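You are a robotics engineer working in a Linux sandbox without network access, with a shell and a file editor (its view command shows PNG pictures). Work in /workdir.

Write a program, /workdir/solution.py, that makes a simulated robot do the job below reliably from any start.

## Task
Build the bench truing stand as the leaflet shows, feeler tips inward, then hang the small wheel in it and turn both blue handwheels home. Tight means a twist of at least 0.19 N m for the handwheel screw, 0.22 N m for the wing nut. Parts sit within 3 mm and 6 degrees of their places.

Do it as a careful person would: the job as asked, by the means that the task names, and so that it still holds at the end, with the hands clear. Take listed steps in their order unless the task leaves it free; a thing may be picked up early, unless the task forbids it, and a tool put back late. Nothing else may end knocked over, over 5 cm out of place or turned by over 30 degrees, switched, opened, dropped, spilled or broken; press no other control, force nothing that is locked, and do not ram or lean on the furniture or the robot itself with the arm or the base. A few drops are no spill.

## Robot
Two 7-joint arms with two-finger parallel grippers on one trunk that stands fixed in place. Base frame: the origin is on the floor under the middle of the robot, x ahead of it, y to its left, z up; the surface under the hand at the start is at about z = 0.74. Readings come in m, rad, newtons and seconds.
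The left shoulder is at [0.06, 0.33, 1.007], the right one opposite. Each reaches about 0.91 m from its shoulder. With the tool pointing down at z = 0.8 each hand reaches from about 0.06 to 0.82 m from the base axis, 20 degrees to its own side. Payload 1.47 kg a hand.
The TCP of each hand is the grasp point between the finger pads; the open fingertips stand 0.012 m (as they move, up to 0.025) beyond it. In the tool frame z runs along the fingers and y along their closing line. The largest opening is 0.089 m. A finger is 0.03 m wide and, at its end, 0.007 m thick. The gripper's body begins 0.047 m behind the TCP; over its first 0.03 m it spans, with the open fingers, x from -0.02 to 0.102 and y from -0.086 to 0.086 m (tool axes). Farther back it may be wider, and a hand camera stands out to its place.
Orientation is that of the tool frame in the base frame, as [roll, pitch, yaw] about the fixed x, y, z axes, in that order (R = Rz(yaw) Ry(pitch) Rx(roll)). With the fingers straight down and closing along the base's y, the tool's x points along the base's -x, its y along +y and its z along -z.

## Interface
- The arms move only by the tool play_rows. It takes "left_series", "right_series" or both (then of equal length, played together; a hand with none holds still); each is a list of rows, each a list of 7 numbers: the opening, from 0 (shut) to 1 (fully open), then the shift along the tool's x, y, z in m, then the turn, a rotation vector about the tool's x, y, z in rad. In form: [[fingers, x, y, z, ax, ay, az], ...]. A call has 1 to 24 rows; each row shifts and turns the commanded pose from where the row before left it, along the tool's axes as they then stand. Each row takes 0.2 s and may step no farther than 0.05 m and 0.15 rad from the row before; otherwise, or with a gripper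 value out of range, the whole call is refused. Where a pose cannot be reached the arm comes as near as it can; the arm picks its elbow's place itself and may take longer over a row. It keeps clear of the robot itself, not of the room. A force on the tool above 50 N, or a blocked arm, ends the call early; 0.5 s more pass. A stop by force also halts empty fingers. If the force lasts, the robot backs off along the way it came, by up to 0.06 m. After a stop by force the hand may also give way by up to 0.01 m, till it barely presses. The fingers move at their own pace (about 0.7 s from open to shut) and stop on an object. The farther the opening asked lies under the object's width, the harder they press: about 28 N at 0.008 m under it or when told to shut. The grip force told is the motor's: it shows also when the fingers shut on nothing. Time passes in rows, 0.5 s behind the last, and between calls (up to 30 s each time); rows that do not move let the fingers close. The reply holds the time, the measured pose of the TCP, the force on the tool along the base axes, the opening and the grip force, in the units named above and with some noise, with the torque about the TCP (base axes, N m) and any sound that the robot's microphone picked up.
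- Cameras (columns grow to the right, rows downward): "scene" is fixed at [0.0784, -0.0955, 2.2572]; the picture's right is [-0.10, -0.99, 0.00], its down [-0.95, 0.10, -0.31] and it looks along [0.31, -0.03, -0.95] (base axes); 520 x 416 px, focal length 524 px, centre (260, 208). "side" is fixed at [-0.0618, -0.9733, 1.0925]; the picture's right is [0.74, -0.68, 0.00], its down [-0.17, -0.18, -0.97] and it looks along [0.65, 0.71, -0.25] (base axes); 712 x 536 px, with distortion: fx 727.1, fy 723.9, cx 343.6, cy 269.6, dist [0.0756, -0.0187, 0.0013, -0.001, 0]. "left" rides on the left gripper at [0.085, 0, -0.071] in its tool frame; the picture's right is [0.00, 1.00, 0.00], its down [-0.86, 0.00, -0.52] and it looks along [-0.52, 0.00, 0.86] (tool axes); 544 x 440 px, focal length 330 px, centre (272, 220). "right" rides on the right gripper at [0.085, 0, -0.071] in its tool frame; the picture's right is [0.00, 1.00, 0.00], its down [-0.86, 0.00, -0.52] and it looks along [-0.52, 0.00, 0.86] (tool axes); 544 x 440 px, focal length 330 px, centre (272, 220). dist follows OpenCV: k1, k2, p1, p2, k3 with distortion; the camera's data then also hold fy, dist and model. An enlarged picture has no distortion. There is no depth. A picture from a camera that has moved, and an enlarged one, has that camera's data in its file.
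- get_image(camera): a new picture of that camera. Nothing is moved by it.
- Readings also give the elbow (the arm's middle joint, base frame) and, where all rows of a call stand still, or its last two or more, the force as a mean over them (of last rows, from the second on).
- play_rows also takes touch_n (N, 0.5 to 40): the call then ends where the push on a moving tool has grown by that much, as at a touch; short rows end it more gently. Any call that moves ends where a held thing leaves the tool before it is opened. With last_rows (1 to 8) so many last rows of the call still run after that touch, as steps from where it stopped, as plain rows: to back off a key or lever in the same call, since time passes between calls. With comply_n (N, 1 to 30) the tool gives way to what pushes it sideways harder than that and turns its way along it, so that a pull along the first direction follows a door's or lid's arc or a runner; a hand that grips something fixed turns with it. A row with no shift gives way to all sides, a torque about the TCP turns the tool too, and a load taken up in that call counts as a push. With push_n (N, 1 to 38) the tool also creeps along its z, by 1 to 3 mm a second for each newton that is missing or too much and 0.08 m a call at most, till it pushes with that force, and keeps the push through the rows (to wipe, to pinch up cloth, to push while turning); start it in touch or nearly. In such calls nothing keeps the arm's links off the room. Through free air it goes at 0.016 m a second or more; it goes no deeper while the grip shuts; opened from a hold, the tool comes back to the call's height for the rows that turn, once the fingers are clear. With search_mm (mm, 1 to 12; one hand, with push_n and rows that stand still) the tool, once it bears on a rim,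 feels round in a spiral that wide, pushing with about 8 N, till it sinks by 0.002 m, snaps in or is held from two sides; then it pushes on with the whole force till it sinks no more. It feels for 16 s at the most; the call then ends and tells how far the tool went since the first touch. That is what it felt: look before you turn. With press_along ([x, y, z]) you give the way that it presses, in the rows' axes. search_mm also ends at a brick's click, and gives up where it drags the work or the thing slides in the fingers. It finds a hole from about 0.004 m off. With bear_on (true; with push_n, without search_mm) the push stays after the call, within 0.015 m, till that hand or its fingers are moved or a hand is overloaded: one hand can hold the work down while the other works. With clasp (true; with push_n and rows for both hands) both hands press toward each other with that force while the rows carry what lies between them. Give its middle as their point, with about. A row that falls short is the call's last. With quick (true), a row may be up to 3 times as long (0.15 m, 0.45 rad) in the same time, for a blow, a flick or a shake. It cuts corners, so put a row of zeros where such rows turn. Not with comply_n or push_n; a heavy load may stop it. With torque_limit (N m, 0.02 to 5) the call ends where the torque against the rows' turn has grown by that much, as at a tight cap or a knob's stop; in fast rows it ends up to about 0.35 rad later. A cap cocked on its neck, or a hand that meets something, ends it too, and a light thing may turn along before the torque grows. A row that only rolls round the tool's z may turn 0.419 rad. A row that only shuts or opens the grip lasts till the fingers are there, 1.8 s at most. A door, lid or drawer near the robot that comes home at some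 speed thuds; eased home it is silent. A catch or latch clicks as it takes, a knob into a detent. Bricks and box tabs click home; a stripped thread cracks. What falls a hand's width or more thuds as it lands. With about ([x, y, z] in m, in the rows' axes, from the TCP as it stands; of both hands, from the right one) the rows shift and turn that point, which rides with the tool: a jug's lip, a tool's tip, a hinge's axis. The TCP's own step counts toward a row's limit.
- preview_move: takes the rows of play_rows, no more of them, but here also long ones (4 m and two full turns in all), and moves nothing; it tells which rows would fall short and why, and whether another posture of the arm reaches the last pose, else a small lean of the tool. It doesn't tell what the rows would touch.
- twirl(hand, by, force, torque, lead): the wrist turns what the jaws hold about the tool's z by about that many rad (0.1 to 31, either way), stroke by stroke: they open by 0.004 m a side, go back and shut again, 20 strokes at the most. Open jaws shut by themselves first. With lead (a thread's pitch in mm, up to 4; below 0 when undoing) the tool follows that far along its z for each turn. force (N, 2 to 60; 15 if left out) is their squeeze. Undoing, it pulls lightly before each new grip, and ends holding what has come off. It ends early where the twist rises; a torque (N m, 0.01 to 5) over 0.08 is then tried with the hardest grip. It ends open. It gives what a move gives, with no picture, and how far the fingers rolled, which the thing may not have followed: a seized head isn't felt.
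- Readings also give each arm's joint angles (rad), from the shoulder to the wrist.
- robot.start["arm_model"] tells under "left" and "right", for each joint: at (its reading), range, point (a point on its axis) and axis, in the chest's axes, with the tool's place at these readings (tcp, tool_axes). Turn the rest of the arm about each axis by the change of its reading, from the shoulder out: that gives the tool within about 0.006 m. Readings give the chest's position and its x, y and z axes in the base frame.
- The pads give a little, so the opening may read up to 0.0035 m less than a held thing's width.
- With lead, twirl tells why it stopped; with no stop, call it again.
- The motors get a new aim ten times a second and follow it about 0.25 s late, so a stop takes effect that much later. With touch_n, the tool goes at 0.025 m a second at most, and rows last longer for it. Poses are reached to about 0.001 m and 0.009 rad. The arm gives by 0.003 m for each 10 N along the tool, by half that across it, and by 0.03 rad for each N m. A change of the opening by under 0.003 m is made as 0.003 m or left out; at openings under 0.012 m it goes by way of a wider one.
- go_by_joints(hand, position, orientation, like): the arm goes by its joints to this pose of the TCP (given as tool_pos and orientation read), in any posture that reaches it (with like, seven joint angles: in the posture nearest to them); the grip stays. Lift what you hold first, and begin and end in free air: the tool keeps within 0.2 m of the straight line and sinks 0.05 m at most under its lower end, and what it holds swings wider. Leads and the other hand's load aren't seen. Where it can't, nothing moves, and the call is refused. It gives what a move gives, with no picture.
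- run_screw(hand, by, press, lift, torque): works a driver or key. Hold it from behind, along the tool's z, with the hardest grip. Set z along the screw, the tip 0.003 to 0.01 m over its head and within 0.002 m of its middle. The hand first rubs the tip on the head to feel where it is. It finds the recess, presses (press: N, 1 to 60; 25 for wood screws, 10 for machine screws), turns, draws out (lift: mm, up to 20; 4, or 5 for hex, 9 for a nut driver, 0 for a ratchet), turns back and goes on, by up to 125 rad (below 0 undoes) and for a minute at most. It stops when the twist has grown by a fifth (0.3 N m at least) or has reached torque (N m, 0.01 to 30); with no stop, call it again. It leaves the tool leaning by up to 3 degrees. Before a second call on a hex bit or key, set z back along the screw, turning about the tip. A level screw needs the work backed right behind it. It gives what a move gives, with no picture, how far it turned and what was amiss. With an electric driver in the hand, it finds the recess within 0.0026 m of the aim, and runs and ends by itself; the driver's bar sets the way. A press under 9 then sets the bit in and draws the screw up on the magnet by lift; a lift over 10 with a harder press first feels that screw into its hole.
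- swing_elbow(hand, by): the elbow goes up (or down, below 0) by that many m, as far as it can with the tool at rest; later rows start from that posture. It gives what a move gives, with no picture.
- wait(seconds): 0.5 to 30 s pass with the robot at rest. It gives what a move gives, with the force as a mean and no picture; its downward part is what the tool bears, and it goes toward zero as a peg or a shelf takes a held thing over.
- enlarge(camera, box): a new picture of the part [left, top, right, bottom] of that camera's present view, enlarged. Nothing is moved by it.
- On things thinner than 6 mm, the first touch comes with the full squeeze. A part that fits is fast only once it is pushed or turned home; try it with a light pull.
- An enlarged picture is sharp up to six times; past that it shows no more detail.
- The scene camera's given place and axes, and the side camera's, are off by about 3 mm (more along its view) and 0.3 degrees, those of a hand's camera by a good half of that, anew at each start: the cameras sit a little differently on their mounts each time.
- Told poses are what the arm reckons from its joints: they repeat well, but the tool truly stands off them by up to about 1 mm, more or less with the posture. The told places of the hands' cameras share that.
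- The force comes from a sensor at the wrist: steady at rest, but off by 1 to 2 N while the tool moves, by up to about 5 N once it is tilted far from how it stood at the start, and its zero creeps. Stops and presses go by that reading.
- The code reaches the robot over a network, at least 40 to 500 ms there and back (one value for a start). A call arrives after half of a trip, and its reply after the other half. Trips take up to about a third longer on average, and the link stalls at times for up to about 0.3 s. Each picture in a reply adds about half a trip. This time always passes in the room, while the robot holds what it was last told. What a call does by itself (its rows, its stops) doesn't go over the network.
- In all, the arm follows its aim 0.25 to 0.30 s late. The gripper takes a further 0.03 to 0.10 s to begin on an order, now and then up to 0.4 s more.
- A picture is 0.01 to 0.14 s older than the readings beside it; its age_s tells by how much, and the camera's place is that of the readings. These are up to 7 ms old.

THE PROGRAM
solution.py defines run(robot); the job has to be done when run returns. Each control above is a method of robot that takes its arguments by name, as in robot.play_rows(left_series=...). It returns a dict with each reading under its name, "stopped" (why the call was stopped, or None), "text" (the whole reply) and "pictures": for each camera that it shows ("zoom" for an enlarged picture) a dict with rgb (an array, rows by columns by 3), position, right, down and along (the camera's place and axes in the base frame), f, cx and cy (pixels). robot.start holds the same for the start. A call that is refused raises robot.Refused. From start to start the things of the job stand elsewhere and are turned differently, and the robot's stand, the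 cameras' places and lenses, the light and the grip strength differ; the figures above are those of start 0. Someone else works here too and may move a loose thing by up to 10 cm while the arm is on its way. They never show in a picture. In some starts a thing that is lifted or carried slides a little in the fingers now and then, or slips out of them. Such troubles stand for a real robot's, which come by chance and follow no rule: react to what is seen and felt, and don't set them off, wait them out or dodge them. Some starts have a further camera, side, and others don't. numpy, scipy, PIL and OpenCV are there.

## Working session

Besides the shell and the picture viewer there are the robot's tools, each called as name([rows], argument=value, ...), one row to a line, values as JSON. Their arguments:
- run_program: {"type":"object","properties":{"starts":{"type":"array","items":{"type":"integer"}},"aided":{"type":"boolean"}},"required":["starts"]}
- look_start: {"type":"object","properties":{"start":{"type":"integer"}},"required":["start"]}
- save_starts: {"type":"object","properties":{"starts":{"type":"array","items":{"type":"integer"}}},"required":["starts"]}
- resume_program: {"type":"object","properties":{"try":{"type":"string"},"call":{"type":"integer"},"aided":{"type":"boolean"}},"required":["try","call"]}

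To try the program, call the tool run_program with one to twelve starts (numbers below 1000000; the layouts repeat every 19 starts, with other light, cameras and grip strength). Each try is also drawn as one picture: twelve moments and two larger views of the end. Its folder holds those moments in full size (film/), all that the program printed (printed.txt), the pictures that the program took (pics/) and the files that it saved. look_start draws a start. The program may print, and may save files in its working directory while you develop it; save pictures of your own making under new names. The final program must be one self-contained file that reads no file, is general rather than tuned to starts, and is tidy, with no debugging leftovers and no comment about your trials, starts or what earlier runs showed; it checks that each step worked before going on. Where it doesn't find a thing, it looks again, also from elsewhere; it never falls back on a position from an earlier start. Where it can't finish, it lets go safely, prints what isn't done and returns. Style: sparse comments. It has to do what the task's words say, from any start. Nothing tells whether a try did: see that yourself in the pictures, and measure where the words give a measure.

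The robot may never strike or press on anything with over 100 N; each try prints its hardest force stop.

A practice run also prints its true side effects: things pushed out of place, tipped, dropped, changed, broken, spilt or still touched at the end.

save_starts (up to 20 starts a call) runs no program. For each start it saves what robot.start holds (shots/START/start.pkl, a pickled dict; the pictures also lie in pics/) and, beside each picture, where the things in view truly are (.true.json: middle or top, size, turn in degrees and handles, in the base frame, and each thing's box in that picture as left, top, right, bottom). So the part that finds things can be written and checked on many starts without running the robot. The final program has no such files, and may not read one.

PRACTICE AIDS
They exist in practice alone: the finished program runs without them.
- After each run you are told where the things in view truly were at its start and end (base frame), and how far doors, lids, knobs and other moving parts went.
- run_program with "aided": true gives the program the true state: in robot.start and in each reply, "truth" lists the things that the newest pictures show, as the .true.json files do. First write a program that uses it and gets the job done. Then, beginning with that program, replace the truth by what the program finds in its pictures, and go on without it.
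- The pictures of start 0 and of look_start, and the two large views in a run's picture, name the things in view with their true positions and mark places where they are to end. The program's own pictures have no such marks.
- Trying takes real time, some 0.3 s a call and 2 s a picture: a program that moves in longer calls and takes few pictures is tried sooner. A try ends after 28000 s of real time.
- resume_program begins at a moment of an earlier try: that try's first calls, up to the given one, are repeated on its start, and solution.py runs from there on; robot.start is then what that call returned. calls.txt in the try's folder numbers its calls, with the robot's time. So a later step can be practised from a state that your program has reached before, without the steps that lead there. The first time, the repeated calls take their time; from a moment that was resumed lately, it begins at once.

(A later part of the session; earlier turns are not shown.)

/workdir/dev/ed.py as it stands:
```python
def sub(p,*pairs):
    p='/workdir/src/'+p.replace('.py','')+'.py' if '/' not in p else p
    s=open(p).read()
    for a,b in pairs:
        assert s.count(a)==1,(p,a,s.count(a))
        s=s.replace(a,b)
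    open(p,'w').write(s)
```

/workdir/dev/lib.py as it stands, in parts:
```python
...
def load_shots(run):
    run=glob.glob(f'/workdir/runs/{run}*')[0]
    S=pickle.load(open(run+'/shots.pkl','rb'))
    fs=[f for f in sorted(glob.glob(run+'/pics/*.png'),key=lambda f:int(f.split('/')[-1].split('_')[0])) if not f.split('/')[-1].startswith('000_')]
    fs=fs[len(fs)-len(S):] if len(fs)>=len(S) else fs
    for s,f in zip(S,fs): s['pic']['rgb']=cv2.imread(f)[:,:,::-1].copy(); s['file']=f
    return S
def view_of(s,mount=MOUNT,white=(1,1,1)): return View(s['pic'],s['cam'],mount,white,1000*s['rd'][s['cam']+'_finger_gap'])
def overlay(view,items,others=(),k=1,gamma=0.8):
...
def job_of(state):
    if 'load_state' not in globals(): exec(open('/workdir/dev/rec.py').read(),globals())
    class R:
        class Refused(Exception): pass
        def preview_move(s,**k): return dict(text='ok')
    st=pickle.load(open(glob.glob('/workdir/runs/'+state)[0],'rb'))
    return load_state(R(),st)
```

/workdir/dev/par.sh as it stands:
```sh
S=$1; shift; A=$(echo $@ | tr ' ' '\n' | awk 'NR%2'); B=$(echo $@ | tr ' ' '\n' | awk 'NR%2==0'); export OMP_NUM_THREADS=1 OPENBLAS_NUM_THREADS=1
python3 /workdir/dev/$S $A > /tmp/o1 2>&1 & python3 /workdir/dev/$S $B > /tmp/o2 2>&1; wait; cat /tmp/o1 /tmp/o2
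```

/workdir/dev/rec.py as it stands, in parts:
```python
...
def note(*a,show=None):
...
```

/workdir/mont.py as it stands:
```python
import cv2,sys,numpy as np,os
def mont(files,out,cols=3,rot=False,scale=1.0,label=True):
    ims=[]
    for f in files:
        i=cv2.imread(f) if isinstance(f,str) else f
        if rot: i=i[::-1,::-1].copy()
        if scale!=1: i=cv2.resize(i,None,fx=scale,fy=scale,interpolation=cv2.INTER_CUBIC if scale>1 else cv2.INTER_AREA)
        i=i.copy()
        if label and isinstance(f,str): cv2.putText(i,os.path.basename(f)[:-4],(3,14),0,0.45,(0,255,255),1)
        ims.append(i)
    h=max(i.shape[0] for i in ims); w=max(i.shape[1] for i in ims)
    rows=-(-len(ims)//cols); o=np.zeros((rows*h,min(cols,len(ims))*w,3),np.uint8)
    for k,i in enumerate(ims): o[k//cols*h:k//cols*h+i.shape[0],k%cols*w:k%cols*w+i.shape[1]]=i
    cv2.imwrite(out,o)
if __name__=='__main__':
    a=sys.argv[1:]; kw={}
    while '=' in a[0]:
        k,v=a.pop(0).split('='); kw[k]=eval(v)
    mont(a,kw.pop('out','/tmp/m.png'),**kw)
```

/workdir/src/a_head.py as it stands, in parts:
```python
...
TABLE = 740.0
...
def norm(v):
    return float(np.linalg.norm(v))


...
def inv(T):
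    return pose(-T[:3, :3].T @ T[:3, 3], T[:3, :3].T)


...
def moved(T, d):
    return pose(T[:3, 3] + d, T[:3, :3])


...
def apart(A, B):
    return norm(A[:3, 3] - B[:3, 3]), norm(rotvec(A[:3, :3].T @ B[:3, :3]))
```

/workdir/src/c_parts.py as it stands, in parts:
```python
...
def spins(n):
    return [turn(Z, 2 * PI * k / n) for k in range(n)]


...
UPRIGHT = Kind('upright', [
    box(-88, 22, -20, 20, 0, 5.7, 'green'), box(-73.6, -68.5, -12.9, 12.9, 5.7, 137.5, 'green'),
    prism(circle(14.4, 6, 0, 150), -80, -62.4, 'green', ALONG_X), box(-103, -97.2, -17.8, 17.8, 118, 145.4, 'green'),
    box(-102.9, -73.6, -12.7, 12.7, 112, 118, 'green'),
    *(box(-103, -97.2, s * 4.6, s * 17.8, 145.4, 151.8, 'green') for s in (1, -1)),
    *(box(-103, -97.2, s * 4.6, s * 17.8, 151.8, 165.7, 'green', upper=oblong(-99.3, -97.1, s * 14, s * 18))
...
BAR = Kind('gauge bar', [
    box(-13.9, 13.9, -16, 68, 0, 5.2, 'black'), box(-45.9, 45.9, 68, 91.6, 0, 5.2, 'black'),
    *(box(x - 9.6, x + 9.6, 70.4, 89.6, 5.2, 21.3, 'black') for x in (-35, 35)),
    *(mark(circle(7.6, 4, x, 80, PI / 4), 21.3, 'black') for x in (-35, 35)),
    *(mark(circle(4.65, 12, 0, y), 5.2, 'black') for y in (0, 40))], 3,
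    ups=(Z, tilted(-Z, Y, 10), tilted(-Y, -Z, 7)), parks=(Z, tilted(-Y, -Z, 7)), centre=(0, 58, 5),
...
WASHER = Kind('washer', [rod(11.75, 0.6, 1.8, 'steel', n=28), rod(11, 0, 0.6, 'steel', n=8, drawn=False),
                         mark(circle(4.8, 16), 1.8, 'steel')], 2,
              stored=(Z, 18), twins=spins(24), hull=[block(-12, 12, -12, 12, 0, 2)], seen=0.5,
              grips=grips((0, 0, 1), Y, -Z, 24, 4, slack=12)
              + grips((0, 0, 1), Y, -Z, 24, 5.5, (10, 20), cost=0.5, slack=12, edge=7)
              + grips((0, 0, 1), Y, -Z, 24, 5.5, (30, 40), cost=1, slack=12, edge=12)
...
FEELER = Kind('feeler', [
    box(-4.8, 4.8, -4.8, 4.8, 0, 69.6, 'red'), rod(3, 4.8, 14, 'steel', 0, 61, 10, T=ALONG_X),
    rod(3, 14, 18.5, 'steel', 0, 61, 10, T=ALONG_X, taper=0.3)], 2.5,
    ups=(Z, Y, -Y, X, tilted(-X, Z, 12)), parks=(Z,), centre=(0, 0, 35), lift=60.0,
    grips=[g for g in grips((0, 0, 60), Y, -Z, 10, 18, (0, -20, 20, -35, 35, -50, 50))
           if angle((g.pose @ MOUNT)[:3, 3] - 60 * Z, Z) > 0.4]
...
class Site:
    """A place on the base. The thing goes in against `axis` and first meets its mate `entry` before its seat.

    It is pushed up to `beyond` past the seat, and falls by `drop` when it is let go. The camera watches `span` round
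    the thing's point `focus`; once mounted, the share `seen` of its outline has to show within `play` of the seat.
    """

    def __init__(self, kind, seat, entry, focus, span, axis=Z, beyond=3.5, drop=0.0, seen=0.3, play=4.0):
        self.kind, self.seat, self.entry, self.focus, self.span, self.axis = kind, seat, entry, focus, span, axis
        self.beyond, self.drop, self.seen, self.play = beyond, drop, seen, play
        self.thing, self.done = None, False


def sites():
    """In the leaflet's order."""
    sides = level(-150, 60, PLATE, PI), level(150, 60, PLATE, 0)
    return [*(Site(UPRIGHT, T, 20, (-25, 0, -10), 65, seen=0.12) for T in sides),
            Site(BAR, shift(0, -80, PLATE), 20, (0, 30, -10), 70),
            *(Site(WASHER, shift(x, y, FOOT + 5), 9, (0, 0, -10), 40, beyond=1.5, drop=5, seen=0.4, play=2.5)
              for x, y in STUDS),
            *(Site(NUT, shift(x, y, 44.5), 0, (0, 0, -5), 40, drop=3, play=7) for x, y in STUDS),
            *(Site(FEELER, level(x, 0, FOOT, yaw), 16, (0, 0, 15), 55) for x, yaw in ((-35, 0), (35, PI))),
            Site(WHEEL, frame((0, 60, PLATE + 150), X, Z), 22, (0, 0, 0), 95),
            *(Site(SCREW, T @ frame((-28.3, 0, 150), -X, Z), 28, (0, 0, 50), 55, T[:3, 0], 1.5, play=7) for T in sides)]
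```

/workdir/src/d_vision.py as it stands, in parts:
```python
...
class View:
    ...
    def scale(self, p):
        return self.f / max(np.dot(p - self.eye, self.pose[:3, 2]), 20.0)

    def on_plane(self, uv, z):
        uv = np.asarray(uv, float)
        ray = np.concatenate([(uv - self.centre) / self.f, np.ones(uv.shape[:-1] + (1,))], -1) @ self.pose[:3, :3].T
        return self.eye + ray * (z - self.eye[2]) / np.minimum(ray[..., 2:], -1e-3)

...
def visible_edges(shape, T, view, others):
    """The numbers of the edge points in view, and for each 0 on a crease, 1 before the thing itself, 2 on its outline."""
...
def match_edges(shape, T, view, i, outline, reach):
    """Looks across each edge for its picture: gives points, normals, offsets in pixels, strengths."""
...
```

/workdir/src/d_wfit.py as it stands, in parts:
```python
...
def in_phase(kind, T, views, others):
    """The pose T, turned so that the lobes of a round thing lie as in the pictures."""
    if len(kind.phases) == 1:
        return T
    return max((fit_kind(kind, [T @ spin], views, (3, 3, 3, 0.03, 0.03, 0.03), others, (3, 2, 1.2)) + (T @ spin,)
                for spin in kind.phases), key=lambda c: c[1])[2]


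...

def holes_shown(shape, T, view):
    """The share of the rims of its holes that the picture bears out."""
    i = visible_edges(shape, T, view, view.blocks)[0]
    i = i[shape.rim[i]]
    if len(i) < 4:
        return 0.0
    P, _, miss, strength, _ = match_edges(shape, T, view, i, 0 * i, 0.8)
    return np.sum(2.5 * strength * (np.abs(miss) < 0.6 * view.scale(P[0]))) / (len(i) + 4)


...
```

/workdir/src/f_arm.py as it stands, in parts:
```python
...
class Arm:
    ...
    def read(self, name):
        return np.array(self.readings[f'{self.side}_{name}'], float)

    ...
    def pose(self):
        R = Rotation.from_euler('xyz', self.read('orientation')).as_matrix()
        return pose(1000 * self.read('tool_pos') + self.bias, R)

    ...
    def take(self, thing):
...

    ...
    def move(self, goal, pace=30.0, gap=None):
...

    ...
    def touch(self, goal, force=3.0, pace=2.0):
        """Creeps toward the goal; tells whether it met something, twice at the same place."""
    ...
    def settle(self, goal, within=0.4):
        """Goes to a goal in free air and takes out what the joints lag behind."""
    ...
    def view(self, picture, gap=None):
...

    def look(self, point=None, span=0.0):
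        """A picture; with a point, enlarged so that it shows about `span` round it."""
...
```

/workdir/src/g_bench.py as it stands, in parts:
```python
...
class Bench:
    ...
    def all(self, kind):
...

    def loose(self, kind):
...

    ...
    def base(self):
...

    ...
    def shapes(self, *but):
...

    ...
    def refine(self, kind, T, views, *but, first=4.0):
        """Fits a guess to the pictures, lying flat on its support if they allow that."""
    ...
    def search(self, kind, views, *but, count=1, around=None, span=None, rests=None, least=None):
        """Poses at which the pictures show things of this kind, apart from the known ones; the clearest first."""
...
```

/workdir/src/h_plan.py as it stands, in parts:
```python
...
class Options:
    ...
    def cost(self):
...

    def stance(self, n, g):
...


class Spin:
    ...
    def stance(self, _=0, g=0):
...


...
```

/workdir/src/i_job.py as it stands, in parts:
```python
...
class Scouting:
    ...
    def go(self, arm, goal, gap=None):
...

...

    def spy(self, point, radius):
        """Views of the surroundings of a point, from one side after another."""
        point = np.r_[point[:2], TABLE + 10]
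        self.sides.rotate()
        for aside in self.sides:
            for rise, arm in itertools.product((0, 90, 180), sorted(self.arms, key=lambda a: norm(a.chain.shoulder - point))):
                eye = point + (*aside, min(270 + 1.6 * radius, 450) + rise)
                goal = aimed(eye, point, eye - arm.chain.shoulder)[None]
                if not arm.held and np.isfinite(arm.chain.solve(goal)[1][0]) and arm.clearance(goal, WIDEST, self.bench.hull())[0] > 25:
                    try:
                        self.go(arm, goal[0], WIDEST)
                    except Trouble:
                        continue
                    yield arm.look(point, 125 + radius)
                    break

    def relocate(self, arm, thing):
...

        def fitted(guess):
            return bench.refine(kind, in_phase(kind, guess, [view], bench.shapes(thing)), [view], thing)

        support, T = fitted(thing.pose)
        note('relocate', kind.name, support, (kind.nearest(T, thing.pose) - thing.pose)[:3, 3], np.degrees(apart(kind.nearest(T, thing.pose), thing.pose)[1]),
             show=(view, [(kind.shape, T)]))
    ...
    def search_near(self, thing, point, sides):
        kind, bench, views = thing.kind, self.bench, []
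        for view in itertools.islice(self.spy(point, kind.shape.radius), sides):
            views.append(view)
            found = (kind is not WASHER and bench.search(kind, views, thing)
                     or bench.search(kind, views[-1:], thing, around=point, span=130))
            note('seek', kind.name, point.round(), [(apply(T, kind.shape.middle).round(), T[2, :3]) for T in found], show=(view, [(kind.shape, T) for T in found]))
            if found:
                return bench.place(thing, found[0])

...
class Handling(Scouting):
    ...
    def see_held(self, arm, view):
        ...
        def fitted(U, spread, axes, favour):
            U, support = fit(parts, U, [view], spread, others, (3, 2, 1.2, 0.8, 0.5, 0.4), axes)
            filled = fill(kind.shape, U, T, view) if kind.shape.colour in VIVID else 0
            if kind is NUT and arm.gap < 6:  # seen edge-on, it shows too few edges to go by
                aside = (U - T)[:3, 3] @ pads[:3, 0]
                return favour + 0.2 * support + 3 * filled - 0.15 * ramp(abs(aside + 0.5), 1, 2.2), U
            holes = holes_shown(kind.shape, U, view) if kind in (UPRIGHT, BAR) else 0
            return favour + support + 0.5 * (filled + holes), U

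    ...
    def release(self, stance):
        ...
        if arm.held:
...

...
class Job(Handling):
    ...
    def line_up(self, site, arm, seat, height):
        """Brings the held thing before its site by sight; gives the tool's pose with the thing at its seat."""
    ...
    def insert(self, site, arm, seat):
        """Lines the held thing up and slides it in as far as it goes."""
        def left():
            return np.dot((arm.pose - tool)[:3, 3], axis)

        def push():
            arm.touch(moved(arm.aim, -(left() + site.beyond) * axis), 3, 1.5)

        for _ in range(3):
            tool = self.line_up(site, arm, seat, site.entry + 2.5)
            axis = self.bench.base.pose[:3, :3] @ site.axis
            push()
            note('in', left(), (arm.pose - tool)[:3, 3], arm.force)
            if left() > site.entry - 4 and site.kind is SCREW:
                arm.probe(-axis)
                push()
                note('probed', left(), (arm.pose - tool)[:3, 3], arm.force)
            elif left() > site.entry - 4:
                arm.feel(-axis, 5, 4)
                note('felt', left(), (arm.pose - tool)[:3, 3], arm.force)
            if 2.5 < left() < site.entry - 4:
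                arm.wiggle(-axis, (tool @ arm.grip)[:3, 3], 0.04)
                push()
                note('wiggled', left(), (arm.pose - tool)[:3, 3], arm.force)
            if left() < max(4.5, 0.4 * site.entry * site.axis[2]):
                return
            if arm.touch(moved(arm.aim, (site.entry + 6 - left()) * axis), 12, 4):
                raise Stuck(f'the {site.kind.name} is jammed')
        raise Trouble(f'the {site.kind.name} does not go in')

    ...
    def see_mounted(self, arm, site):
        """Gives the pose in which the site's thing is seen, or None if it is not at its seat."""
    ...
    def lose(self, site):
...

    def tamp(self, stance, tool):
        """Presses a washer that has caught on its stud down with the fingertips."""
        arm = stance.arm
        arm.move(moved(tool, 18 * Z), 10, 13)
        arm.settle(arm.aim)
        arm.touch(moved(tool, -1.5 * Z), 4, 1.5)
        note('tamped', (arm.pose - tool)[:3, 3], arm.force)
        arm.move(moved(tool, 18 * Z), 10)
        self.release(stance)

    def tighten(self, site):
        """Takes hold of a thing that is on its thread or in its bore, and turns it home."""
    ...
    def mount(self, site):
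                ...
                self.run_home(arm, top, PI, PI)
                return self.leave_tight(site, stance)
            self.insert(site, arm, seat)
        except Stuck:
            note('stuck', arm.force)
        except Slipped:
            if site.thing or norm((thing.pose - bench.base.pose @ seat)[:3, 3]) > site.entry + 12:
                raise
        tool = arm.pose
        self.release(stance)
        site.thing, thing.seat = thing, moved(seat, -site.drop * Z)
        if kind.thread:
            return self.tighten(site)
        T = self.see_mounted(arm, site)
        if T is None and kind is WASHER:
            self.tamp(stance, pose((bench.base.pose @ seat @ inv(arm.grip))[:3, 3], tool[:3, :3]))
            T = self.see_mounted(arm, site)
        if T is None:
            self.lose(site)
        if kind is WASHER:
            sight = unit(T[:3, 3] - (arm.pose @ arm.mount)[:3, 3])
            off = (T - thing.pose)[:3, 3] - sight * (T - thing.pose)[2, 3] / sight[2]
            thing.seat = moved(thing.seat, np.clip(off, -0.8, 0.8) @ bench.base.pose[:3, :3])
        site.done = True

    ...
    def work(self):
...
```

```bash
cd /workdir/dev; cat > t_tip.py <<'E'
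from lib import *
import re
def tip_shown(T,view,others):
    shape=FEELER.shape
    i,outline=visible_edges(shape,T,view,[*others,*view.blocks])
    keep=(shape.colours[i]=='steel')&(outline>0)
    if keep.sum()<3: return 0.0
    P,_,miss,strength,_=match_edges(shape,T,view,i[keep],outline[keep],0.8)
    return np.sum(strength*(np.abs(miss)<0.6*view.scale(P[0]))-0.25)/(keep.sum()+4)
for run in sys.argv[1:]:
    S={s['n']:s for s in load_shots(run)}
    log=open('/workdir/runs/%s/log.txt'%run).read()
    states=sorted((int(f.split('_')[-1][:-4]),f.split('/')[-1]) for f in glob.glob('/workdir/runs/%s/state_*'%run))
    for n in map(int,re.findall(r'\[(\d+) \d+s\] relocate feeler',log)):
        job=job_of(run+'/'+[f for k,f in states if k<=n][-1]); s=S[n]; arm=job.arms[s['cam']=='right']
        v=view_of(s,arm.mount,arm.white); b=job.bench
        p=v.on_plane(v.size/2,775); th=min(b.loose(FEELER),key=lambda t:norm(t.middle-p))
        sup,T=b.refine(FEELER,th.pose,[v],th); tag='known'
        if sup<0.5 or not th.known:
            F=b.search(FEELER,[v],th,least=0.25); tag='searched'
            if not F: print(run,n,'none'); continue
            T=F[0]
        sc=[tip_shown(U,v,b.shapes(th)) for U in T@spins(4)]
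        print(run,n,tag,np.array(sc))
        if tag=='searched': cv2.imwrite('/tmp/tip_%s_%d.png'%(run,n),overlay(v,[(FEELER.shape,(T@spins(4))[np.argmax(sc)])]))
E
rm -f /tmp/tip_*; bash par.sh t_tip.py 041_start100 041_start95 041_start97 041_start102 041_start103 041_start104 041_start106 041_start107 041_start108 041_start109 041_start111 041_start113 038_start62 038_start65 039_start85 039_start86 039_start89 039_start90 2>&1 | cut -c1-100
```

```text
041_start100 523 known [ 0.15 -0.21 -0.16 -0.2 ]
041_start100 550 known [ 0.23 -0.21 -0.17 -0.2 ]
041_start100 569 searched [-0.15 -0.19  0.43  0.  ]
041_start100 593 searched [ 0.   -0.11 -0.21 -0.12]
041_start100 600 searched [ 0.52 -0.21 -0.21 -0.2 ]
041_start100 608 searched [ 0.51 -0.2  -0.2  -0.2 ]
041_start100 618 searched [ 0.   -0.21 -0.21 -0.11]
041_start100 629 searched [-0.21 -0.19 -0.21  0.  ]
041_start100 638 searched [ 0.    0.01 -0.19  0.26]
041_start100 653 searched [ 0.5  -0.21 -0.2  -0.2 ]
041_start100 664 searched [ 0.   -0.18 -0.21 -0.16]
041_start100 677 searched [-0.2   0.   -0.2  -0.21]
041_start100 684 searched [-0.21 -0.2   0.   -0.2 ]
041_start100 693 known [-0.05  0.   -0.12 -0.2 ]
041_start100 705 known [-0.15 -0.2  -0.16  0.  ]
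041_start100 724 known [ 0.49 -0.2  -0.21 -0.19]
041_start100 736 known [-0.15 -0.2  -0.18  0.  ]
041_start100 755 known [ 0.41 -0.2  -0.21 -0.18]
041_start100 774 searched [ 0.42 -0.19 -0.21 -0.19]
041_start100 776 searched [ 0.49 -0.2  -0.2  -0.21]
041_start100 800 searched [ 0.47 -0.21 -0.2  -0.2 ]
041_start97 557 known [ 0.37 -0.19 -0.14 -0.2 ]
041_start97 592 known [ 0.36 -0.21 -0.17 -0.2 ]
041_start103 632 known [ 0.37 -0.21 -0.19 -0.2 ]
041_start103 666 known [ 0.35 -0.1  -0.09 -0.2 ]
041_start106 460 known [ 0.21 -0.21 -0.17 -0.2 ]
041_start106 486 known [ 0.1  -0.21 -0.17 -0.21]
041_start108 572 known [ 0.36 -0.21 -0.18 -0.21]
041_start108 597 known [ 0.28 -0.21 -0.19 -0.21]
041_start111 537 known [ 0.39 -0.2  -0.18 -0.21]
041_start111 564 known [ 0.33 -0.17 -0.11 -0.2 ]
Traceback (most recent call last):
  File "/workdir/dev/t_tip.py", line 17, in <module>
    p=v.on_plane(v.size/2,775); th=min(b.loose(FEELER),key=lambda t:norm(t.middle-p))
                                   ~~~^^^^^^^^^^^^^^^^^^^^^^^^^^^^^^^^^^^^^^^^^^^^^^^
ValueError: min() iterable argument is empty
041_start95 496 known [ 0.29 -0.2  -0.17 -0.2 ]
041_start95 526 known [ 0.28 -0.21 -0.16 -0.21]
041_start102 527 known [ 0.39 -0.2  -0.19 -0.21]
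041_start102 556 known [ 0.31 -0.21 -0.16 -0.2 ]
041_start104 502 known [ 0.35 -0.19 -0.13 -0.2 ]
041_start104 534 known [ 0.24 -0.2  -0.18 -0.21]
041_start107 521 known [ 0.3  -0.21 -0.19 -0.21]
041_start107 548 known [ 0.26 -0.21 -0.17 -0.2 ]
041_start109 618 known [ 0.36 -0.2  -0.19 -0.21]
041_start109 648 known [ 0.34 -0.2  -0.18 -0.2 ]
041_start113 497 known [ 0.37 -0.19 -0.14 -0.18]
041_start113 527 known [ 0.32 -0.21 -0.17 -0.2 ]
038_start65 581 known [ 0.3  -0.21 -0.19 -0.2 ]
038_start65 596 known [ 0.35 -0.18 -0.21 -0.18]
038_start65 606 known [ 0.36 -0.21 -0.16 -0.13]
038_start65 617 known [ 0.41 -0.2  -0.18 -0.16]
038_start65 626 known [ 0.47 -0.2  -0.12  0.  ]
038_start65 638 known [ 0.43 -0.2  -0.16 -0.2 ]
038_start65 640 known [ 0.33 -0.2  -0.19 -0.21]
038_start65 669 known [ 0.34 -0.15 -0.13 -0.2 ]
039_start86 702 known [ 0.39 -0.21 -0.17 -0.2 ]
039_start86 731 known [ 0.33 -0.21 -0.18 -0.21]
```

```bash
cd /workdir; cp -r src dev/src_bak_041; cd dev; cat > t_tmp.py <<'E'
from ed import sub
sub('d_wfit',('''def holes_shown(shape, T, view):
    """The share of the rims of its holes that the picture bears out."""
    i = visible_edges(shape, T, view, view.blocks)[0]
    i = i[shape.rim[i]]
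    if len(i) < 4:
        return 0.0
    P, _, miss, strength, _ = match_edges(shape, T, view, i, 0 * i, 0.8)
    return np.sum(2.5 * strength * (np.abs(miss) < 0.6 * view.scale(P[0]))) / (len(i) + 4)
''','''def borne_out(shape, T, view, marked):
    """The share of the marked edge points that the picture bears out."""
    i, outline = visible_edges(shape, T, view, view.blocks)
    i, outline = i[marked[i]], outline[marked[i]]
    if len(i) < 4:
        return 0.0
    P, _, miss, strength, _ = match_edges(shape, T, view, i, outline, 0.8)
    return np.sum(strength * (np.abs(miss) < 0.6 * view.scale(P[0]))) / (len(i) + 4)


def tip_turned(T, view):
    """The feeler's pose T, turned about its length if the picture shows its tip on another side."""
    steel = FEELER.shape.colours == 'steel'
    return max(T @ spins(4), key=lambda U: borne_out(FEELER.shape, U, view, steel) + 0.1 * (apart(U, T)[1] < 1))
'''))
sub('i_job',('holes = holes_shown(kind.shape, U, view) if kind in (UPRIGHT, BAR) else 0','holes = 2.5 * borne_out(kind.shape, U, view, kind.shape.rim) if kind in (UPRIGHT, BAR) else 0'),
('''        def fitted(guess):
            return bench.refine(kind, in_phase(kind, guess, [view], bench.shapes(thing)), [view], thing)
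''','''        def fitted(guess):
            if kind is FEELER:
                guess = tip_turned(bench.refine(kind, guess, [view], thing)[1], view)
            return bench.refine(kind, in_phase(kind, guess, [view], bench.shapes(thing)), [view], thing)
'''))
E
python3 t_tmp.py; sed -i 's/sc=\[tip_shown(U,v,b.shapes(th)) for/sc=[borne_out(FEELER.shape,U,v,FEELER.shape.colours=="steel") for/' t_tip.py; bash par.sh t_tip.py 041_start100 041_start106 041_start97 038_start65 2>&1 | cut -c1-100; cd ..; python3 - <<'E'
import sys,glob,cv2,numpy as np
ims=[cv2.resize(cv2.imread(f),None,fx=.55,fy=.55) for f in sorted(glob.glob('/tmp/tip_041_start100_*'))]
ims+= [ims[0]*0]*(-len(ims)%5)
cv2.imwrite('/tmp/m.png',np.vstack([np.hstack([cv2.resize(i,(300,242)) for i in ims[k:k+5]]) for k in range(0,len(ims),5)]))
E
```

```text
041_start100 523 known [0.36 0.01 0.04 0.01]
041_start100 550 known [0.44 0.01 0.03 0.01]
041_start100 569 searched [0.02 0.01 0.59 0.  ]
041_start100 593 searched [0.   0.1  0.   0.09]
041_start100 600 searched [0.58 0.01 0.   0.01]
041_start100 608 searched [0.59 0.01 0.01 0.01]
041_start100 618 searched [0.   0.   0.01 0.1 ]
041_start100 629 searched [0.01 0.02 0.   0.  ]
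041_start100 638 searched [0.   0.22 0.02 0.47]
041_start100 653 searched [0.56 0.   0.   0.01]
041_start100 664 searched [0.   0.03 0.   0.05]
041_start100 677 searched [0.01 0.06 0.01 0.  ]
041_start100 684 searched [0.01 0.01 0.05 0.01]
041_start100 693 known [0.12 0.   0.03 0.  ]
041_start100 705 known [0.   0.01 0.01 0.  ]
041_start100 724 known [0.7  0.   0.01 0.01]
041_start100 736 known [0.   0.   0.01 0.  ]
041_start100 755 known [0.6  0.01 0.   0.03]
041_start100 774 searched [0.61 0.03 0.   0.02]
041_start100 776 searched [0.69 0.01 0.01 0.01]
041_start100 800 searched [0.68 0.   0.01 0.01]
041_start97 557 known [0.46 0.02 0.04 0.01]
041_start97 592 known [0.57 0.   0.03 0.01]
041_start106 460 known [0.41 0.01 0.03 0.01]
041_start106 486 known [0.31 0.01 0.03 0.  ]
038_start65 581 known [0.5  0.   0.   0.01]
038_start65 596 known [0.53 0.03 0.   0.03]
038_start65 606 known [0.57 0.   0.05 0.05]
038_start65 617 known [0.48 0.01 0.03 0.04]
038_start65 626 known [0.51 0.01 0.03 0.  ]
038_start65 638 known [0.64 0.01 0.04 0.02]
038_start65 640 known [0.54 0.01 0.02 0.01]
038_start65 669 known [0.45 0.06 0.05 0.01]
```

View /tmp/m.png

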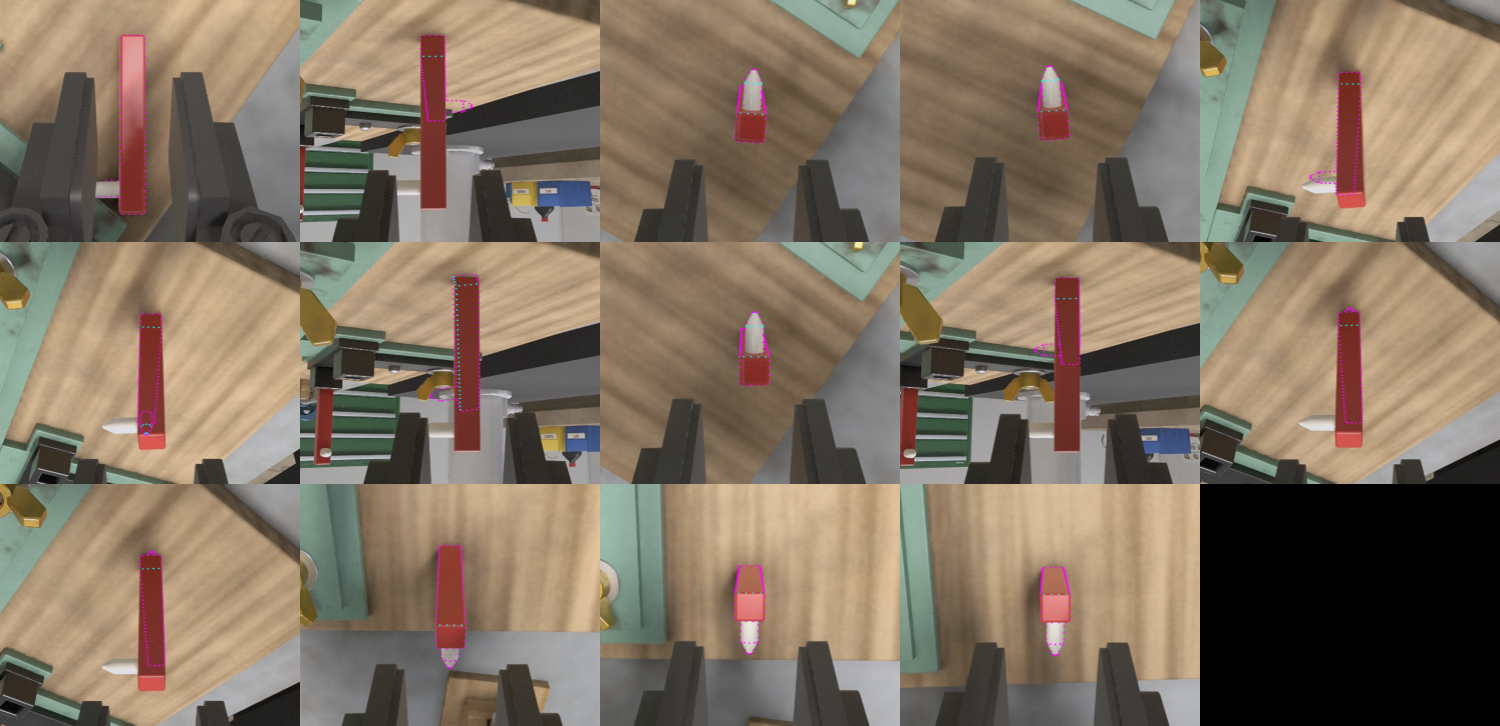

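```bash
cd /workdir/dev; cat > t_tmp.py <<'E'
from ed import sub
sub('d_wfit',('+ 0.1 * (apart(U, T)[1] < 1))','+ 0.2 * (apart(U, T)[1] < 1))'))
sub('i_job',('''    def spy(self, point, radius):
        """Views of the surroundings of a point, from one side after another."""
        point = np.r_[point[:2], TABLE + 10]
        self.sides.rotate()
        for aside in self.sides:
            for rise, arm in itertools.product((0, 90, 180), sorted(self.arms, key=lambda a: norm(a.chain.shoulder - point))):
''','''    def spy(self, point, radius, sides):
        """Brings a camera over a point, from one side after another; gives each time the arm that carries it."""
        for aside in sides:
            arms = sorted(self.arms, key=lambda a: norm(a.chain.shoulder - point) + 150 * a.parked)
            for rise, arm in itertools.product((0, 90, 180), arms):
'''),
('''                    yield arm.look(point, 125 + radius)
''','''                    yield arm
'''),
('''        kind, bench, views = thing.kind, self.bench, []
        for view in itertools.islice(self.spy(point, kind.shape.radius), sides):
            views.append(view)
''','''        kind, bench, views, low = thing.kind, self.bench, [], np.r_[point[:2], TABLE + 10]
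        self.sides.rotate()
        for arm in itertools.islice(self.spy(low, kind.shape.radius, self.sides), sides):
            views.append(arm.look(low, 125 + kind.shape.radius))
'''),
("show=(view, [(kind.shape, T) for T in found]))","show=(views[-1], [(kind.shape, T) for T in found]))"),
('''    def tamp(self, stance, tool):
        """Presses a washer that has caught on its stud down with the fingertips."""
        arm = stance.arm
        arm.move(moved(tool, 18 * Z), 10, 13)
        arm.settle(arm.aim)
        arm.touch(moved(tool, -1.5 * Z), 4, 1.5)
        note('tamped', (arm.pose - tool)[:3, 3], arm.force)
        arm.move(moved(tool, 18 * Z), 10)
        self.release(stance)

''',''),
('''        tool = arm.pose
        self.release(stance)
''','''        self.release(stance)
'''),
('''        if T is None and kind is WASHER:
            self.tamp(stance, pose((bench.base.pose @ seat @ inv(arm.grip))[:3, 3], tool[:3, :3]))
            T = self.see_mounted(arm, site)
''','''        if T is not None and kind is WASHER:  # from the side, one that leans on its stud looks like one that lies round it
            arm = next(self.spy(thing.middle - 20 * Z, 0, ((-20, 0), (-60, 0))), arm)
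            T = self.see_mounted(arm, site)
'''),
('''        for _ in range(3):
            tool = self.line_up(site, arm, seat, site.entry + 2.5)
''','''        for _ in range(1 if site.kind is WASHER else 3):  # a washer that stops short has swung round in the fingers
            tool = self.line_up(site, arm, seat, site.entry + 2.5)
'''),
("            if 2.5 < left() < site.entry - 4:\n","            if 2.5 < left() < site.entry - 4 and site.kind is not WASHER:\n"),
("            if left() < max(4.5, 0.4 * site.entry * site.axis[2]):\n","            if left() < site.short:\n"),
)
sub('c_parts',('''    It is pushed up to `beyond` past the seat, and falls by `drop` when it is let go. The camera watches `span` round
    the thing's point `focus`; once mounted, the share `seen` of its outline has to show within `play` of the seat.
    """

    def __init__(self, kind, seat, entry, focus, span, axis=Z, beyond=3.5, drop=0.0, seen=0.3, play=4.0):
''','''    It is pushed up to `beyond` past the seat, may stop `short` of it, and falls by `drop` when it is let go. The camera
    watches `span` round the thing's point `focus`; once it is mounted, the share `seen` of its outline has to show
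    within `play` of the seat.
    """

    def __init__(self, kind, seat, entry, focus, span, axis=Z, beyond=3.5, short=None, drop=0.0, seen=0.3, play=4.0):
'''),
("        self.beyond, self.drop, self.seen, self.play = beyond, drop, seen, play\n","        self.beyond, self.short, self.drop, self.seen, self.play = beyond, short or 0.4 * entry, drop, seen, play\n"),
("40, beyond=1.5, drop=5, seen=0.4, play=2.5)","40, beyond=1.5, short=1.5, drop=5, seen=0.4, play=2.5)"),
("55, T[:3, 0], 1.5, play=7) for T in sides)]","55, T[:3, 0], 1.5, 4.5, play=7)\n              for T in sides)]"))
E
python3 t_tmp.py; cd ..; grep -n "def mount" -A36 src/i_job.py; cat src/h_plan.py
```

```text
601:    def mount(self, site):
602-        stance, bench, kind = self.fetch(site), self.bench, site.kind
603-        arm, thing = stance.arm, stance.arm.held
604-        seat = kind.nearest(inv(bench.base.pose) @ stance.tool @ inv(stance.grip.pose),
605-                            inv(bench.base.pose) @ stance.tool @ arm.grip)
606-        try:
607-            if kind is NUT:
608-                top = self.start_nut(site, arm, seat)
609-                site.thing, thing.seat = thing, moved(seat, -6 * Z)
610-                self.run_home(arm, top, PI, PI)
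611-                return self.leave_tight(site, stance)
612-            self.insert(site, arm, seat)
613-        except Stuck:
614-            note('stuck', arm.force)
615-        except Slipped:
616-            if site.thing or norm((thing.pose - bench.base.pose @ seat)[:3, 3]) > site.entry + 12:
617-                raise
618-        self.release(stance)
619-        site.thing, thing.seat = thing, moved(seat, -site.drop * Z)
620-        if kind.thread:
621-            return self.tighten(site)
622-        T = self.see_mounted(arm, site)
623-        if T is not None and kind is WASHER:  # from the side, one that leans on its stud looks like one that lies round it
624-            arm = next(self.spy(thing.middle - 20 * Z, 0, ((-20, 0), (-60, 0))), arm)
625-            T = self.see_mounted(arm, site)
626-        if T is None:
627-            self.lose(site)
628-        if kind is WASHER:
629-            sight = unit(T[:3, 3] - (arm.pose @ arm.mount)[:3, 3])
630-            off = (T - thing.pose)[:3, 3] - sight * (T - thing.pose)[2, 3] / sight[2]
631-            thing.seat = moved(thing.seat, np.clip(off, -0.8, 0.8) @ bench.base.pose[:3, :3])
632-        site.done = True
633-
634-    def recover(self):
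635-        """Empties the hands after a step has gone wrong."""
636-        for arm in self.arms:
637-            if apart(arm.aim, arm.pose)[0] > 3:
# ---------------------------------------------------------------- choosing grips

HOVER = 48.0
SLIDE = 22.0  # how far a thing may have slid down between the pads unseen


class Stance:
    """A way to hold a thing somewhere: the tool's pose, and the shift by which the open hand leaves it."""

    def __init__(self, arm, grip, tool, back):
        self.arm, self.grip, self.tool, self.back = arm, grip, tool, back

    @property
    def hover(self):
        return moved(self.tool, self.back)


def displaced(tools, d):
    tools = tools.copy()
    tools[:, :3, 3] += d
    return tools


def rate(arm, tools, hulls, fixed, way, hover):
    """The cost of each tool pose, from which the hand also has to go by `way`, and the better way to back off."""
    cost, back = np.full(len(tools), np.inf), -tools[:, :3, 2]
    wrist = tools[:, :3, 3] + 247 * back

    def free(*offsets):
        return np.min([room(displaced(tools[i], d)[:, None] @ hulls[i], fixed, 15.0).min(1) for d in offsets], 0)

    i = np.flatnonzero((wrist[:, 2] > TABLE + 60) & (np.linalg.norm(wrist - arm.chain.shoulder, axis=1) < 780))
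    i = i[free(0) > 0.2]
    Q, strain, points = arm.chain.solve(tools[i])
    strain += 2 * ramp(np.abs(Q[:, 6]), 1.9, 2.8) + np.where(room(link_hull(points), fixed, 15.0).min(1) > 4, 0, np.inf)
    cost[i] = 2 * strain + 1 - back[i, 2]
    i = i[np.isfinite(strain) & (np.abs(Q[:, 6]) < arm.chain.limits[6, 1] - 0.2)]
    cost[np.setdiff1d(np.arange(len(tools)), i)] = np.inf
    along, above = (free(*(3 * Z + s * hover * d for s in (0.25, 0.6, 1))) for d in (back[i], Z))
    back[i[above > along + 3]] = Z
    least = np.minimum(np.maximum(along, above), free(3 * Z + way / 2, 3 * Z + way))
    cost[i] += np.where(least > 1, 4 * ramp(least, 12, 1) ** 2 + 3 * ramp(free(3 * Z), 3, 0.5), np.inf)
    for d in hover * back[i], way:
        cost[i] += arm.chain.solve(displaced(tools[i], d))[1]
    return cost, hover * back


class Options:
    """For each of some poses of a thing and each grip in `use`, the best stance of one arm and its cost."""

    def __init__(self, arm, kind, poses, fixed, way, use=True, sway=0.0, grips=None):
        self.arm, self.grips = arm, grips or kind.grips
        tilts = sway * np.array((0, -0.7, 0.7, -1, 1) if sway else (0,))
        held = np.array([[turned(g.pose, t * g.pose[:3, 1], kind.centre) @ inv(g.pose) for g in self.grips]
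                         for t in tilts])
        twins = kind.twins[:2] if kind.hangs and abs(poses[0][2, 2]) < 0.5 else kind.twins
        placed = (np.array(poses)[:, None] @ twins)[:, :, None, None] @ held
        low = (placed[..., 2, :3] @ kind.shape.corners.T).min(-1) + placed[..., 2, 3]
        placed[..., 2, 3] += low[:, :, :1] - low
        self.tools = (placed @ np.array([g.pose for g in self.grips])).reshape(len(poses), -1, len(self.grips), 4, 4)
        hulls = np.array([hand_hull(g.width + g.slack) for g in self.grips])
        self.all, self.back = np.full(self.tools.shape[:3], np.inf), np.zeros((*self.tools.shape[:3], 3))
        n, k, g = np.nonzero(np.broadcast_to(use, self.all.shape) & (self.tools[..., 2, 2] < 0.1))
        cost, self.back[n, k, g] = rate(arm, self.tools[n, k, g], hulls[g], fixed, way, kind.lift)
        self.all[n, k, g] = cost + 3 * np.abs(tilts)[k % len(tilts)] + np.array([g.cost / 2 for g in self.grips])[g]

    @property
    def cost(self):
        return self.all.min(1)

    def stance(self, n, g):
        k = self.all[n, :, g].argmin()
        return Stance(self.arm, self.grips[g], self.tools[n, k, g], self.back[n, k, g])


class Spin:
    """The best strokes by which an arm can turn a thing home from the pose T."""

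    def __init__(self, arm, kind, T, fixed):
        self.arm, self.grips, grip = arm, kind.grips, kind.grips[0]
        tools = T @ grip.pose @ np.array(spins(36))
        Q, strain, points = arm.chain.solve(tools)
        strain += sum(arm.chain.solve(tools @ shift(z=z))[1] for z in (-HOVER, kind.thread.travel)) / 4
        free = np.min([arm.clearance(tools @ shift(z=z), grip.width + grip.slack, fixed, points=points)
                       for z in (-15 - SLIDE, -15, 0, kind.thread.travel)], 0)
        best = np.inf, 0, 0
        for steps in kind.thread.strokes:
            swept = (np.arange(36)[:, None] + np.arange(-1, steps + 2)) % 36
            roll, least = np.abs(np.unwrap(Q[swept, 6])).max(1), free[swept].min(1)
            cost = 2 * strain + ramp(roll, 1.8, 3) + 4 * ramp(least, 12, 1) ** 2 + 40 / steps - 2
            cost[(roll > arm.chain.limits[6, 1] - 0.05) | (least < 0.5)] = np.inf
            best = min(best, (cost.min(), cost.argmin(), steps))
        self.tool, self.stroke, self.least = tools[best[1]], best[2] * PI / 18, best[0]
        self.cost = np.array([[self.least if g.mounts else np.inf for g in kind.grips]])

    def stance(self, _=0, g=0):
        return Stance(self.arm, self.grips[g], self.tool, -HOVER * self.tool[:3, 2])


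def rest_places(bench, thing, rests):
    """Poses in which the thing can be set down for another grip."""
    kind, B, fixed = thing.kind, bench.base.pose, bench.hull(thing)
    places = []
    if kind is FEELER:
        places += [tray.pose @ level(x, y, 10, k * PI / 2) for tray in bench.all(TRAY) for x, y in CUPS for k in range(4)]
    if kind is WASHER:
        places += [bar.pose @ shift(x, 80, 21.3) for bar in bench.all(BAR) for x in (-35, 35)]
    spots = [(s * u, v, 20) for s in (-1, 1) for u, v in ((70, -68), (145, -68), (105, -20), (148, -12))]
    for spot, rest, yaw in itertools.product(spots, rests, np.arange(12) * PI / 6):
        places.append(B @ level(*spot, yaw) @ rest)
    roomy = room(displaced(np.array(places or [B]), 12 * Z)[:, None] @ kind.hull, fixed).min(1) > 6
    return [thing.home] * bool(kind.stored) + [T for T, ok in zip(places, roomy) if ok]


def ways_out(bench, thing):
    """Shifts that take a thing into the open and toward the robot, the most promising first."""
    kind, T, fixed, top = thing.kind, thing.pose, bench.hull(thing), thing.top
    hull, low = T @ kind.hull, apply(T, kind.shape.corners)[:, 2].min()
    wedged, ways = min(room(displaced(hull, 2 * Z), fixed).min(), 0.5) - 0.5, []
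    for way in np.c_[np.vstack([circle(25, 12), circle(55, 12)]), np.zeros(24)]:
        inward = np.all(np.abs((top + way)[:2] - (480, 0)) <= np.maximum(np.abs(top[:2] - (480, 0)) + 1, (180, 480)))
        if inward and min(room(displaced(hull, s * way + 2 * Z), fixed).min() for s in (0.15, 0.4, 0.7, 1)) > wedged:
            floor = bench.ground(np.r_[(top + way)[:2], low + 2], thing)
            space = displaced(np.array([*hull, pose(top) @ block(-35, 35, -35, 35, 60, 200)]), way + (floor - low) * Z)
            free = room(space, fixed[peaks(fixed) > floor + 2], 30.0).min()
            ways.append((free - 0.15 * max(abs(top[0] + way[0] - 430), 110) + dice.normal(0, 2), way))
    return [way for _, way in sorted(ways, key=lambda c: -c[0])]


def drags(arms, bench, thing):
    """Ways to draw a thing out with the shut fingers: stance, shift, and whether they get behind it or only on top."""
    corners, hull = apply(thing.pose, thing.kind.shape.corners), thing.pose @ thing.kind.hull
    foot, top = np.r_[thing.top[:2], corners[:, 2].min() + 2.5], thing.top
    ways = ways_out(bench, thing) if top[2] - foot[2] < 58 else []
    for way, behind in [(way, True) for way in ways[:8] if top[2] > foot[2] + 2] + [(way, False) for way in ways]:
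        rear = np.max((foot - corners) @ unit(way))
        spots = [pose(foot - (rear + d) * unit(way)) for d in (2, 8, 14, 20)] if behind else [pose(top)]
        both = [Options(arm, SPOT, spots, bench.hull(thing), way) for arm in arms]
        for options in both if behind else ():
            i = np.nonzero(np.isfinite(options.all))
            free = [room(displaced(options.tools[i], s * options.back[i])[:, None] @ hand_hull(0), hull).min(1) for s in (0, 0.2, 0.4)]
            square = np.abs(options.tools[i][:, :3, :2].transpose(0, 2, 1) @ unit(way) * (0.9, 1)).max(1)
            options.all[i] += np.where(np.min(free, 0) > 1.5, 0.6 * free[0] - 6 * square, np.inf)
        options = min(both, key=lambda o: o.cost.min())
        if np.isfinite(options.cost.min()):
            yield options.stance(*np.unravel_index(options.cost.argmin(), options.cost.shape)), way, behind


def plan(arms, bench, thing, ends, whim):
    """The next carry toward the cheapest end: how to take the thing, and where to rest it if it cannot go there yet.

    `ends` holds the cost of finishing with each arm and grip.
    """
    kind, fixed, lift = thing.kind, bench.hull(thing), thing.kind.lift * Z
    takes = [Options(arm, kind, [kind.plain(thing.pose)], fixed, lift) for arm in arms]
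    missed = [thing.missed.count((g.width, g.depth)) for g in kind.grips]
    doubt = 3 * np.square(missed) + 5 * kind.rolled(thing.pose) * np.array([g.cornered for g in kind.grips])
    start, onward = np.array([o.cost[0] for o in takes]) + doubt + dice.uniform(0, whim, ends.shape), ends
    best = np.isfinite(start) & (start <= np.sort(start, None)[:12].max())
    plain, places = np.array([g.cost < 0.5 or kind is not NUT for g in kind.grips]), rest_places(bench, thing, kind.parks)
    detour = 5 if kind is NUT else 12
    for rests in range(2 * bool(places)):
        if (start + onward).min() < detour + 3 + (detour + 7) * rests:
            break
        picks = [Options(arm, kind, places, fixed, lift, np.isfinite(c)).cost + c for arm, c in zip(arms, onward)]
        worth = np.min(picks, (0, 2)) + detour
        if not np.isfinite(worth).any():
            break
        useful = [T for T, w in zip(places, worth) if np.isfinite(w)]
        puts = [Options(arm, kind, useful, fixed, lift, b | plain, kind.sway) for arm, b in zip(arms, best)]
        through = np.array([o.cost for o in puts]) + worth[np.isfinite(worth), None]
        onward = np.minimum(ends, through.min(1))
    a, g = np.unravel_index((start + onward).argmin(), start.shape)
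    if not np.isfinite(start[a, g] + onward[a, g]):
        return None
    if onward[a, g] == ends[a, g]:
        return takes[a].stance(0, g), None, None
    n = through[a, :, g].argmin()
    return takes[a].stance(0, g), puts[a].stance(n, g), useful[n]
```

```bash
cd /workdir/dev; cat > t_tmp.py <<'E'
from ed import sub
sub('i_job',('''            n = puts.cost[:, 0].argmin()
''','''            if kind is WASHER:  # it may have swung, and would miss anything but the flat board
                puts.all[np.abs(places[:, 2, 3] - TABLE - 20) > 1.5] = np.inf
            n = puts.cost[:, 0].argmin()
'''))
E
python3 t_tmp.py; cat x11.py; ls ../runs/041_start108 | grep state | head -20; python3 - <<'E'
import pickle
C=pickle.load(open('/workdir/runs/041_start108/calls.pkl','rb'))
for i,c in enumerate(C[126:152],127): print(i,c['n'],c['name'],(c['stopped'] or '')[:50])
E
sed -n 128,140p ../runs/041_start108/calls.txt; cat ../build.py
```

```text
job.take_stock()
for nut in job.bench.loose(NUT):
    for _ in range(2):
        before=nut.middle
        try:
            ok=job.drag(nut)
            if not nut.known: job.seek(nut)
            note('RESULT',ok,before.round(),(nut.middle-before).round())
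        except Trouble as e: note('TROUBLE',e)
job.withdraw()
state_0_16.pkl
state_10_593.pkl
state_11_617.pkl
state_12_640.pkl
state_13_698.pkl
state_1_44.pkl
state_2_73.pkl
state_3_107.pkl
state_4_150.pkl
state_5_175.pkl
state_6_202.pkl
state_7_373.pkl
state_8_469.pkl
state_9_566.pkl
state_trouble_274.pkl
state_trouble_709.pkl
127 127 play_rows 
128 128 play_rows 
129 129 play_rows 
130 130 play_rows 
131 131 play_rows stopped in row 7 (right hand): the force on the to
132 132 play_rows stopped in row 4 (right hand): the force on the to
133 133 play_rows 
134 134 play_rows stopped in row 4 (right hand): the force on the to
135 135 play_rows stopped in row 4 (right hand): the force on the to
136 136 play_rows 
137 137 play_rows 
138 138 enlarge 
139 139 play_rows 
140 140 play_rows 
141 141 play_rows 
142 142 play_rows 
143 143 play_rows stopped in row 4 (right hand): the force on the to
144 144 play_rows stopped in row 5 (right hand): the force on the to
145 145 play_rows stopped in row 4 (right hand): the force on the to
146 146 play_rows stopped in row 4 (right hand): the force on the to
147 147 play_rows 
148 148 play_rows 
149 149 play_rows 
150 150 enlarge 
151 151 go_by_joints 
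152 152 go_by_joints 
128 243.2 s play_rows
129 244.4 s play_rows
130 245.4 s play_rows
131 247.5 s play_rows
132 249.1 s play_rows
133 253.1 s play_rows
134 254.7 s play_rows
135 256.2 s play_rows
136 257.5 s play_rows
137 259.1 s play_rows
138 259.3 s enlarge
139 262.9 s play_rows
140 264.0 s play_rows
import sys,glob
parts=[open(f).read().strip('\n') for f in sorted(glob.glob('/workdir/src/[a-z]_*.py'))]
for extra in sys.argv[1:]: parts.append(open(extra).read().strip('\n').replace("json.load(open('/workdir/dev/conf.json'))",repr(__import__('json').load(open('/workdir/dev/conf.json')))))
open('/workdir/solution.py','w').write('\n\n\n'.join(parts)+'\n')
```

```bash
cd /workdir/dev; cat > x12.py <<'E'
site=job.sites[3]; thing=site.thing; arm=job.arms[1]; B=job.bench.base.pose
site.done=False; site.thing=None; thing.seat=None
arm.aim=arm.pose; arm.opening=14.0
thing.pose=moved(B@site.seat,5*Z); arm.take(thing)
note('pull',arm.touch(moved(arm.aim,10*Z),12,4),arm.gap)
job.work()
E
cat > x13.py <<'E'
site=job.sites[3]; thing=site.thing; arm=job.arms[1]
site.done=False
arm=next(job.spy(thing.middle-20*Z,0,((-20,0),(-60,0))),arm)
T=job.see_mounted(arm,site)
if T is None:
    with suppress(Trouble): job.lose(site)
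else: site.done=True
job.work()
E
cd ..; echo '{"state":"041_start108/state_4_150.pkl","call":132,"script":"x12.py","until":5}' > dev/conf.json; python3 build.py dev/rec.py
```

```text
(no output)
```

resume_program(try="041_start108", call=132, aided=true)

```text
start 108: the program ran to its end; ended at 473 s after 140 calls; force stops 0; side effects: none; picture: runs/042_start108/film.png
truly, at the start (base frame, m): stand base middle [0.418, -0.009, 0.762], turned -79.0 degrees; stand upright middle [0.483, -0.256, 0.823], turned 0.0 degrees; stand upright middle [0.569, 0.237, 0.823], turned 1.0 degrees; stud washer middle [0.656, -0.359, 0.759], turned -82.0 degrees; stud washer middle [0.601, -0.368, 0.759], turned -82.0 degrees; stud washer middle [0.547, -0.376, 0.759], turned -82.0 degrees; gauge bar middle [0.346, -0.424, 0.751], turned 10.0 degrees; rim feeler middle [0.492, -0.44, 0.785], turned 8.0 degrees; rim feeler middle [0.484, -0.385, 0.785], turned 8.0 degrees; small spoked wheel middle [0.615, 0.358, 0.858], turned -169.0 degrees; wing nut middle [0.57, -0.511, 0.748], turned 98.0 degrees; wing nut middle [0.649, -0.278, 0.748], turned 77.0 degrees; wing nut middle [0.455, -0.508, 0.748], turned -5.0 degrees; handwheel screw middle [0.326, -0.286, 0.773], turned 178.0 degrees; handwheel screw middle [0.342, 0.263, 0.773], turned 32.0 degrees; wing nut board middle [0.576, -0.4, 0.754], turned -82.0 degrees
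truly, at the end (base frame, m): stand base middle [0.418, -0.009, 0.762], turned -79.0 degrees; stand upright middle [0.497, -0.105, 0.849], turned -87.0 degrees; stand upright middle [0.456, 0.109, 0.849], turned 108.0 degrees; stud washer middle [0.656, -0.359, 0.759], turned -82.0 degrees; stud washer middle [0.505, -0.145, 0.773], turned -109.0 degrees; stud washer middle [0.449, 0.149, 0.773], turned -123.0 degrees; gauge bar middle [0.377, -0.016, 0.777], turned -79.0 degrees; rim feeler middle [0.492, -0.44, 0.785], turned 8.0 degrees; rim feeler middle [0.484, -0.385, 0.785], turned 8.0 degrees; small spoked wheel middle [0.615, 0.358, 0.858], turned -169.0 degrees; wing nut middle [0.57, -0.511, 0.748], turned 98.0 degrees; wing nut middle [0.649, -0.278, 0.748], turned 77.0 degrees; wing nut middle [0.455, -0.508, 0.748], turned -5.0 degrees; handwheel screw middle [0.326, -0.286, 0.773], turned 178.0 degrees; handwheel screw middle [0.342, 0.263, 0.773], turned 32.0 degrees; screw cradle middle [0.324, -0.292, 0.758], turned -100.0 degrees
```

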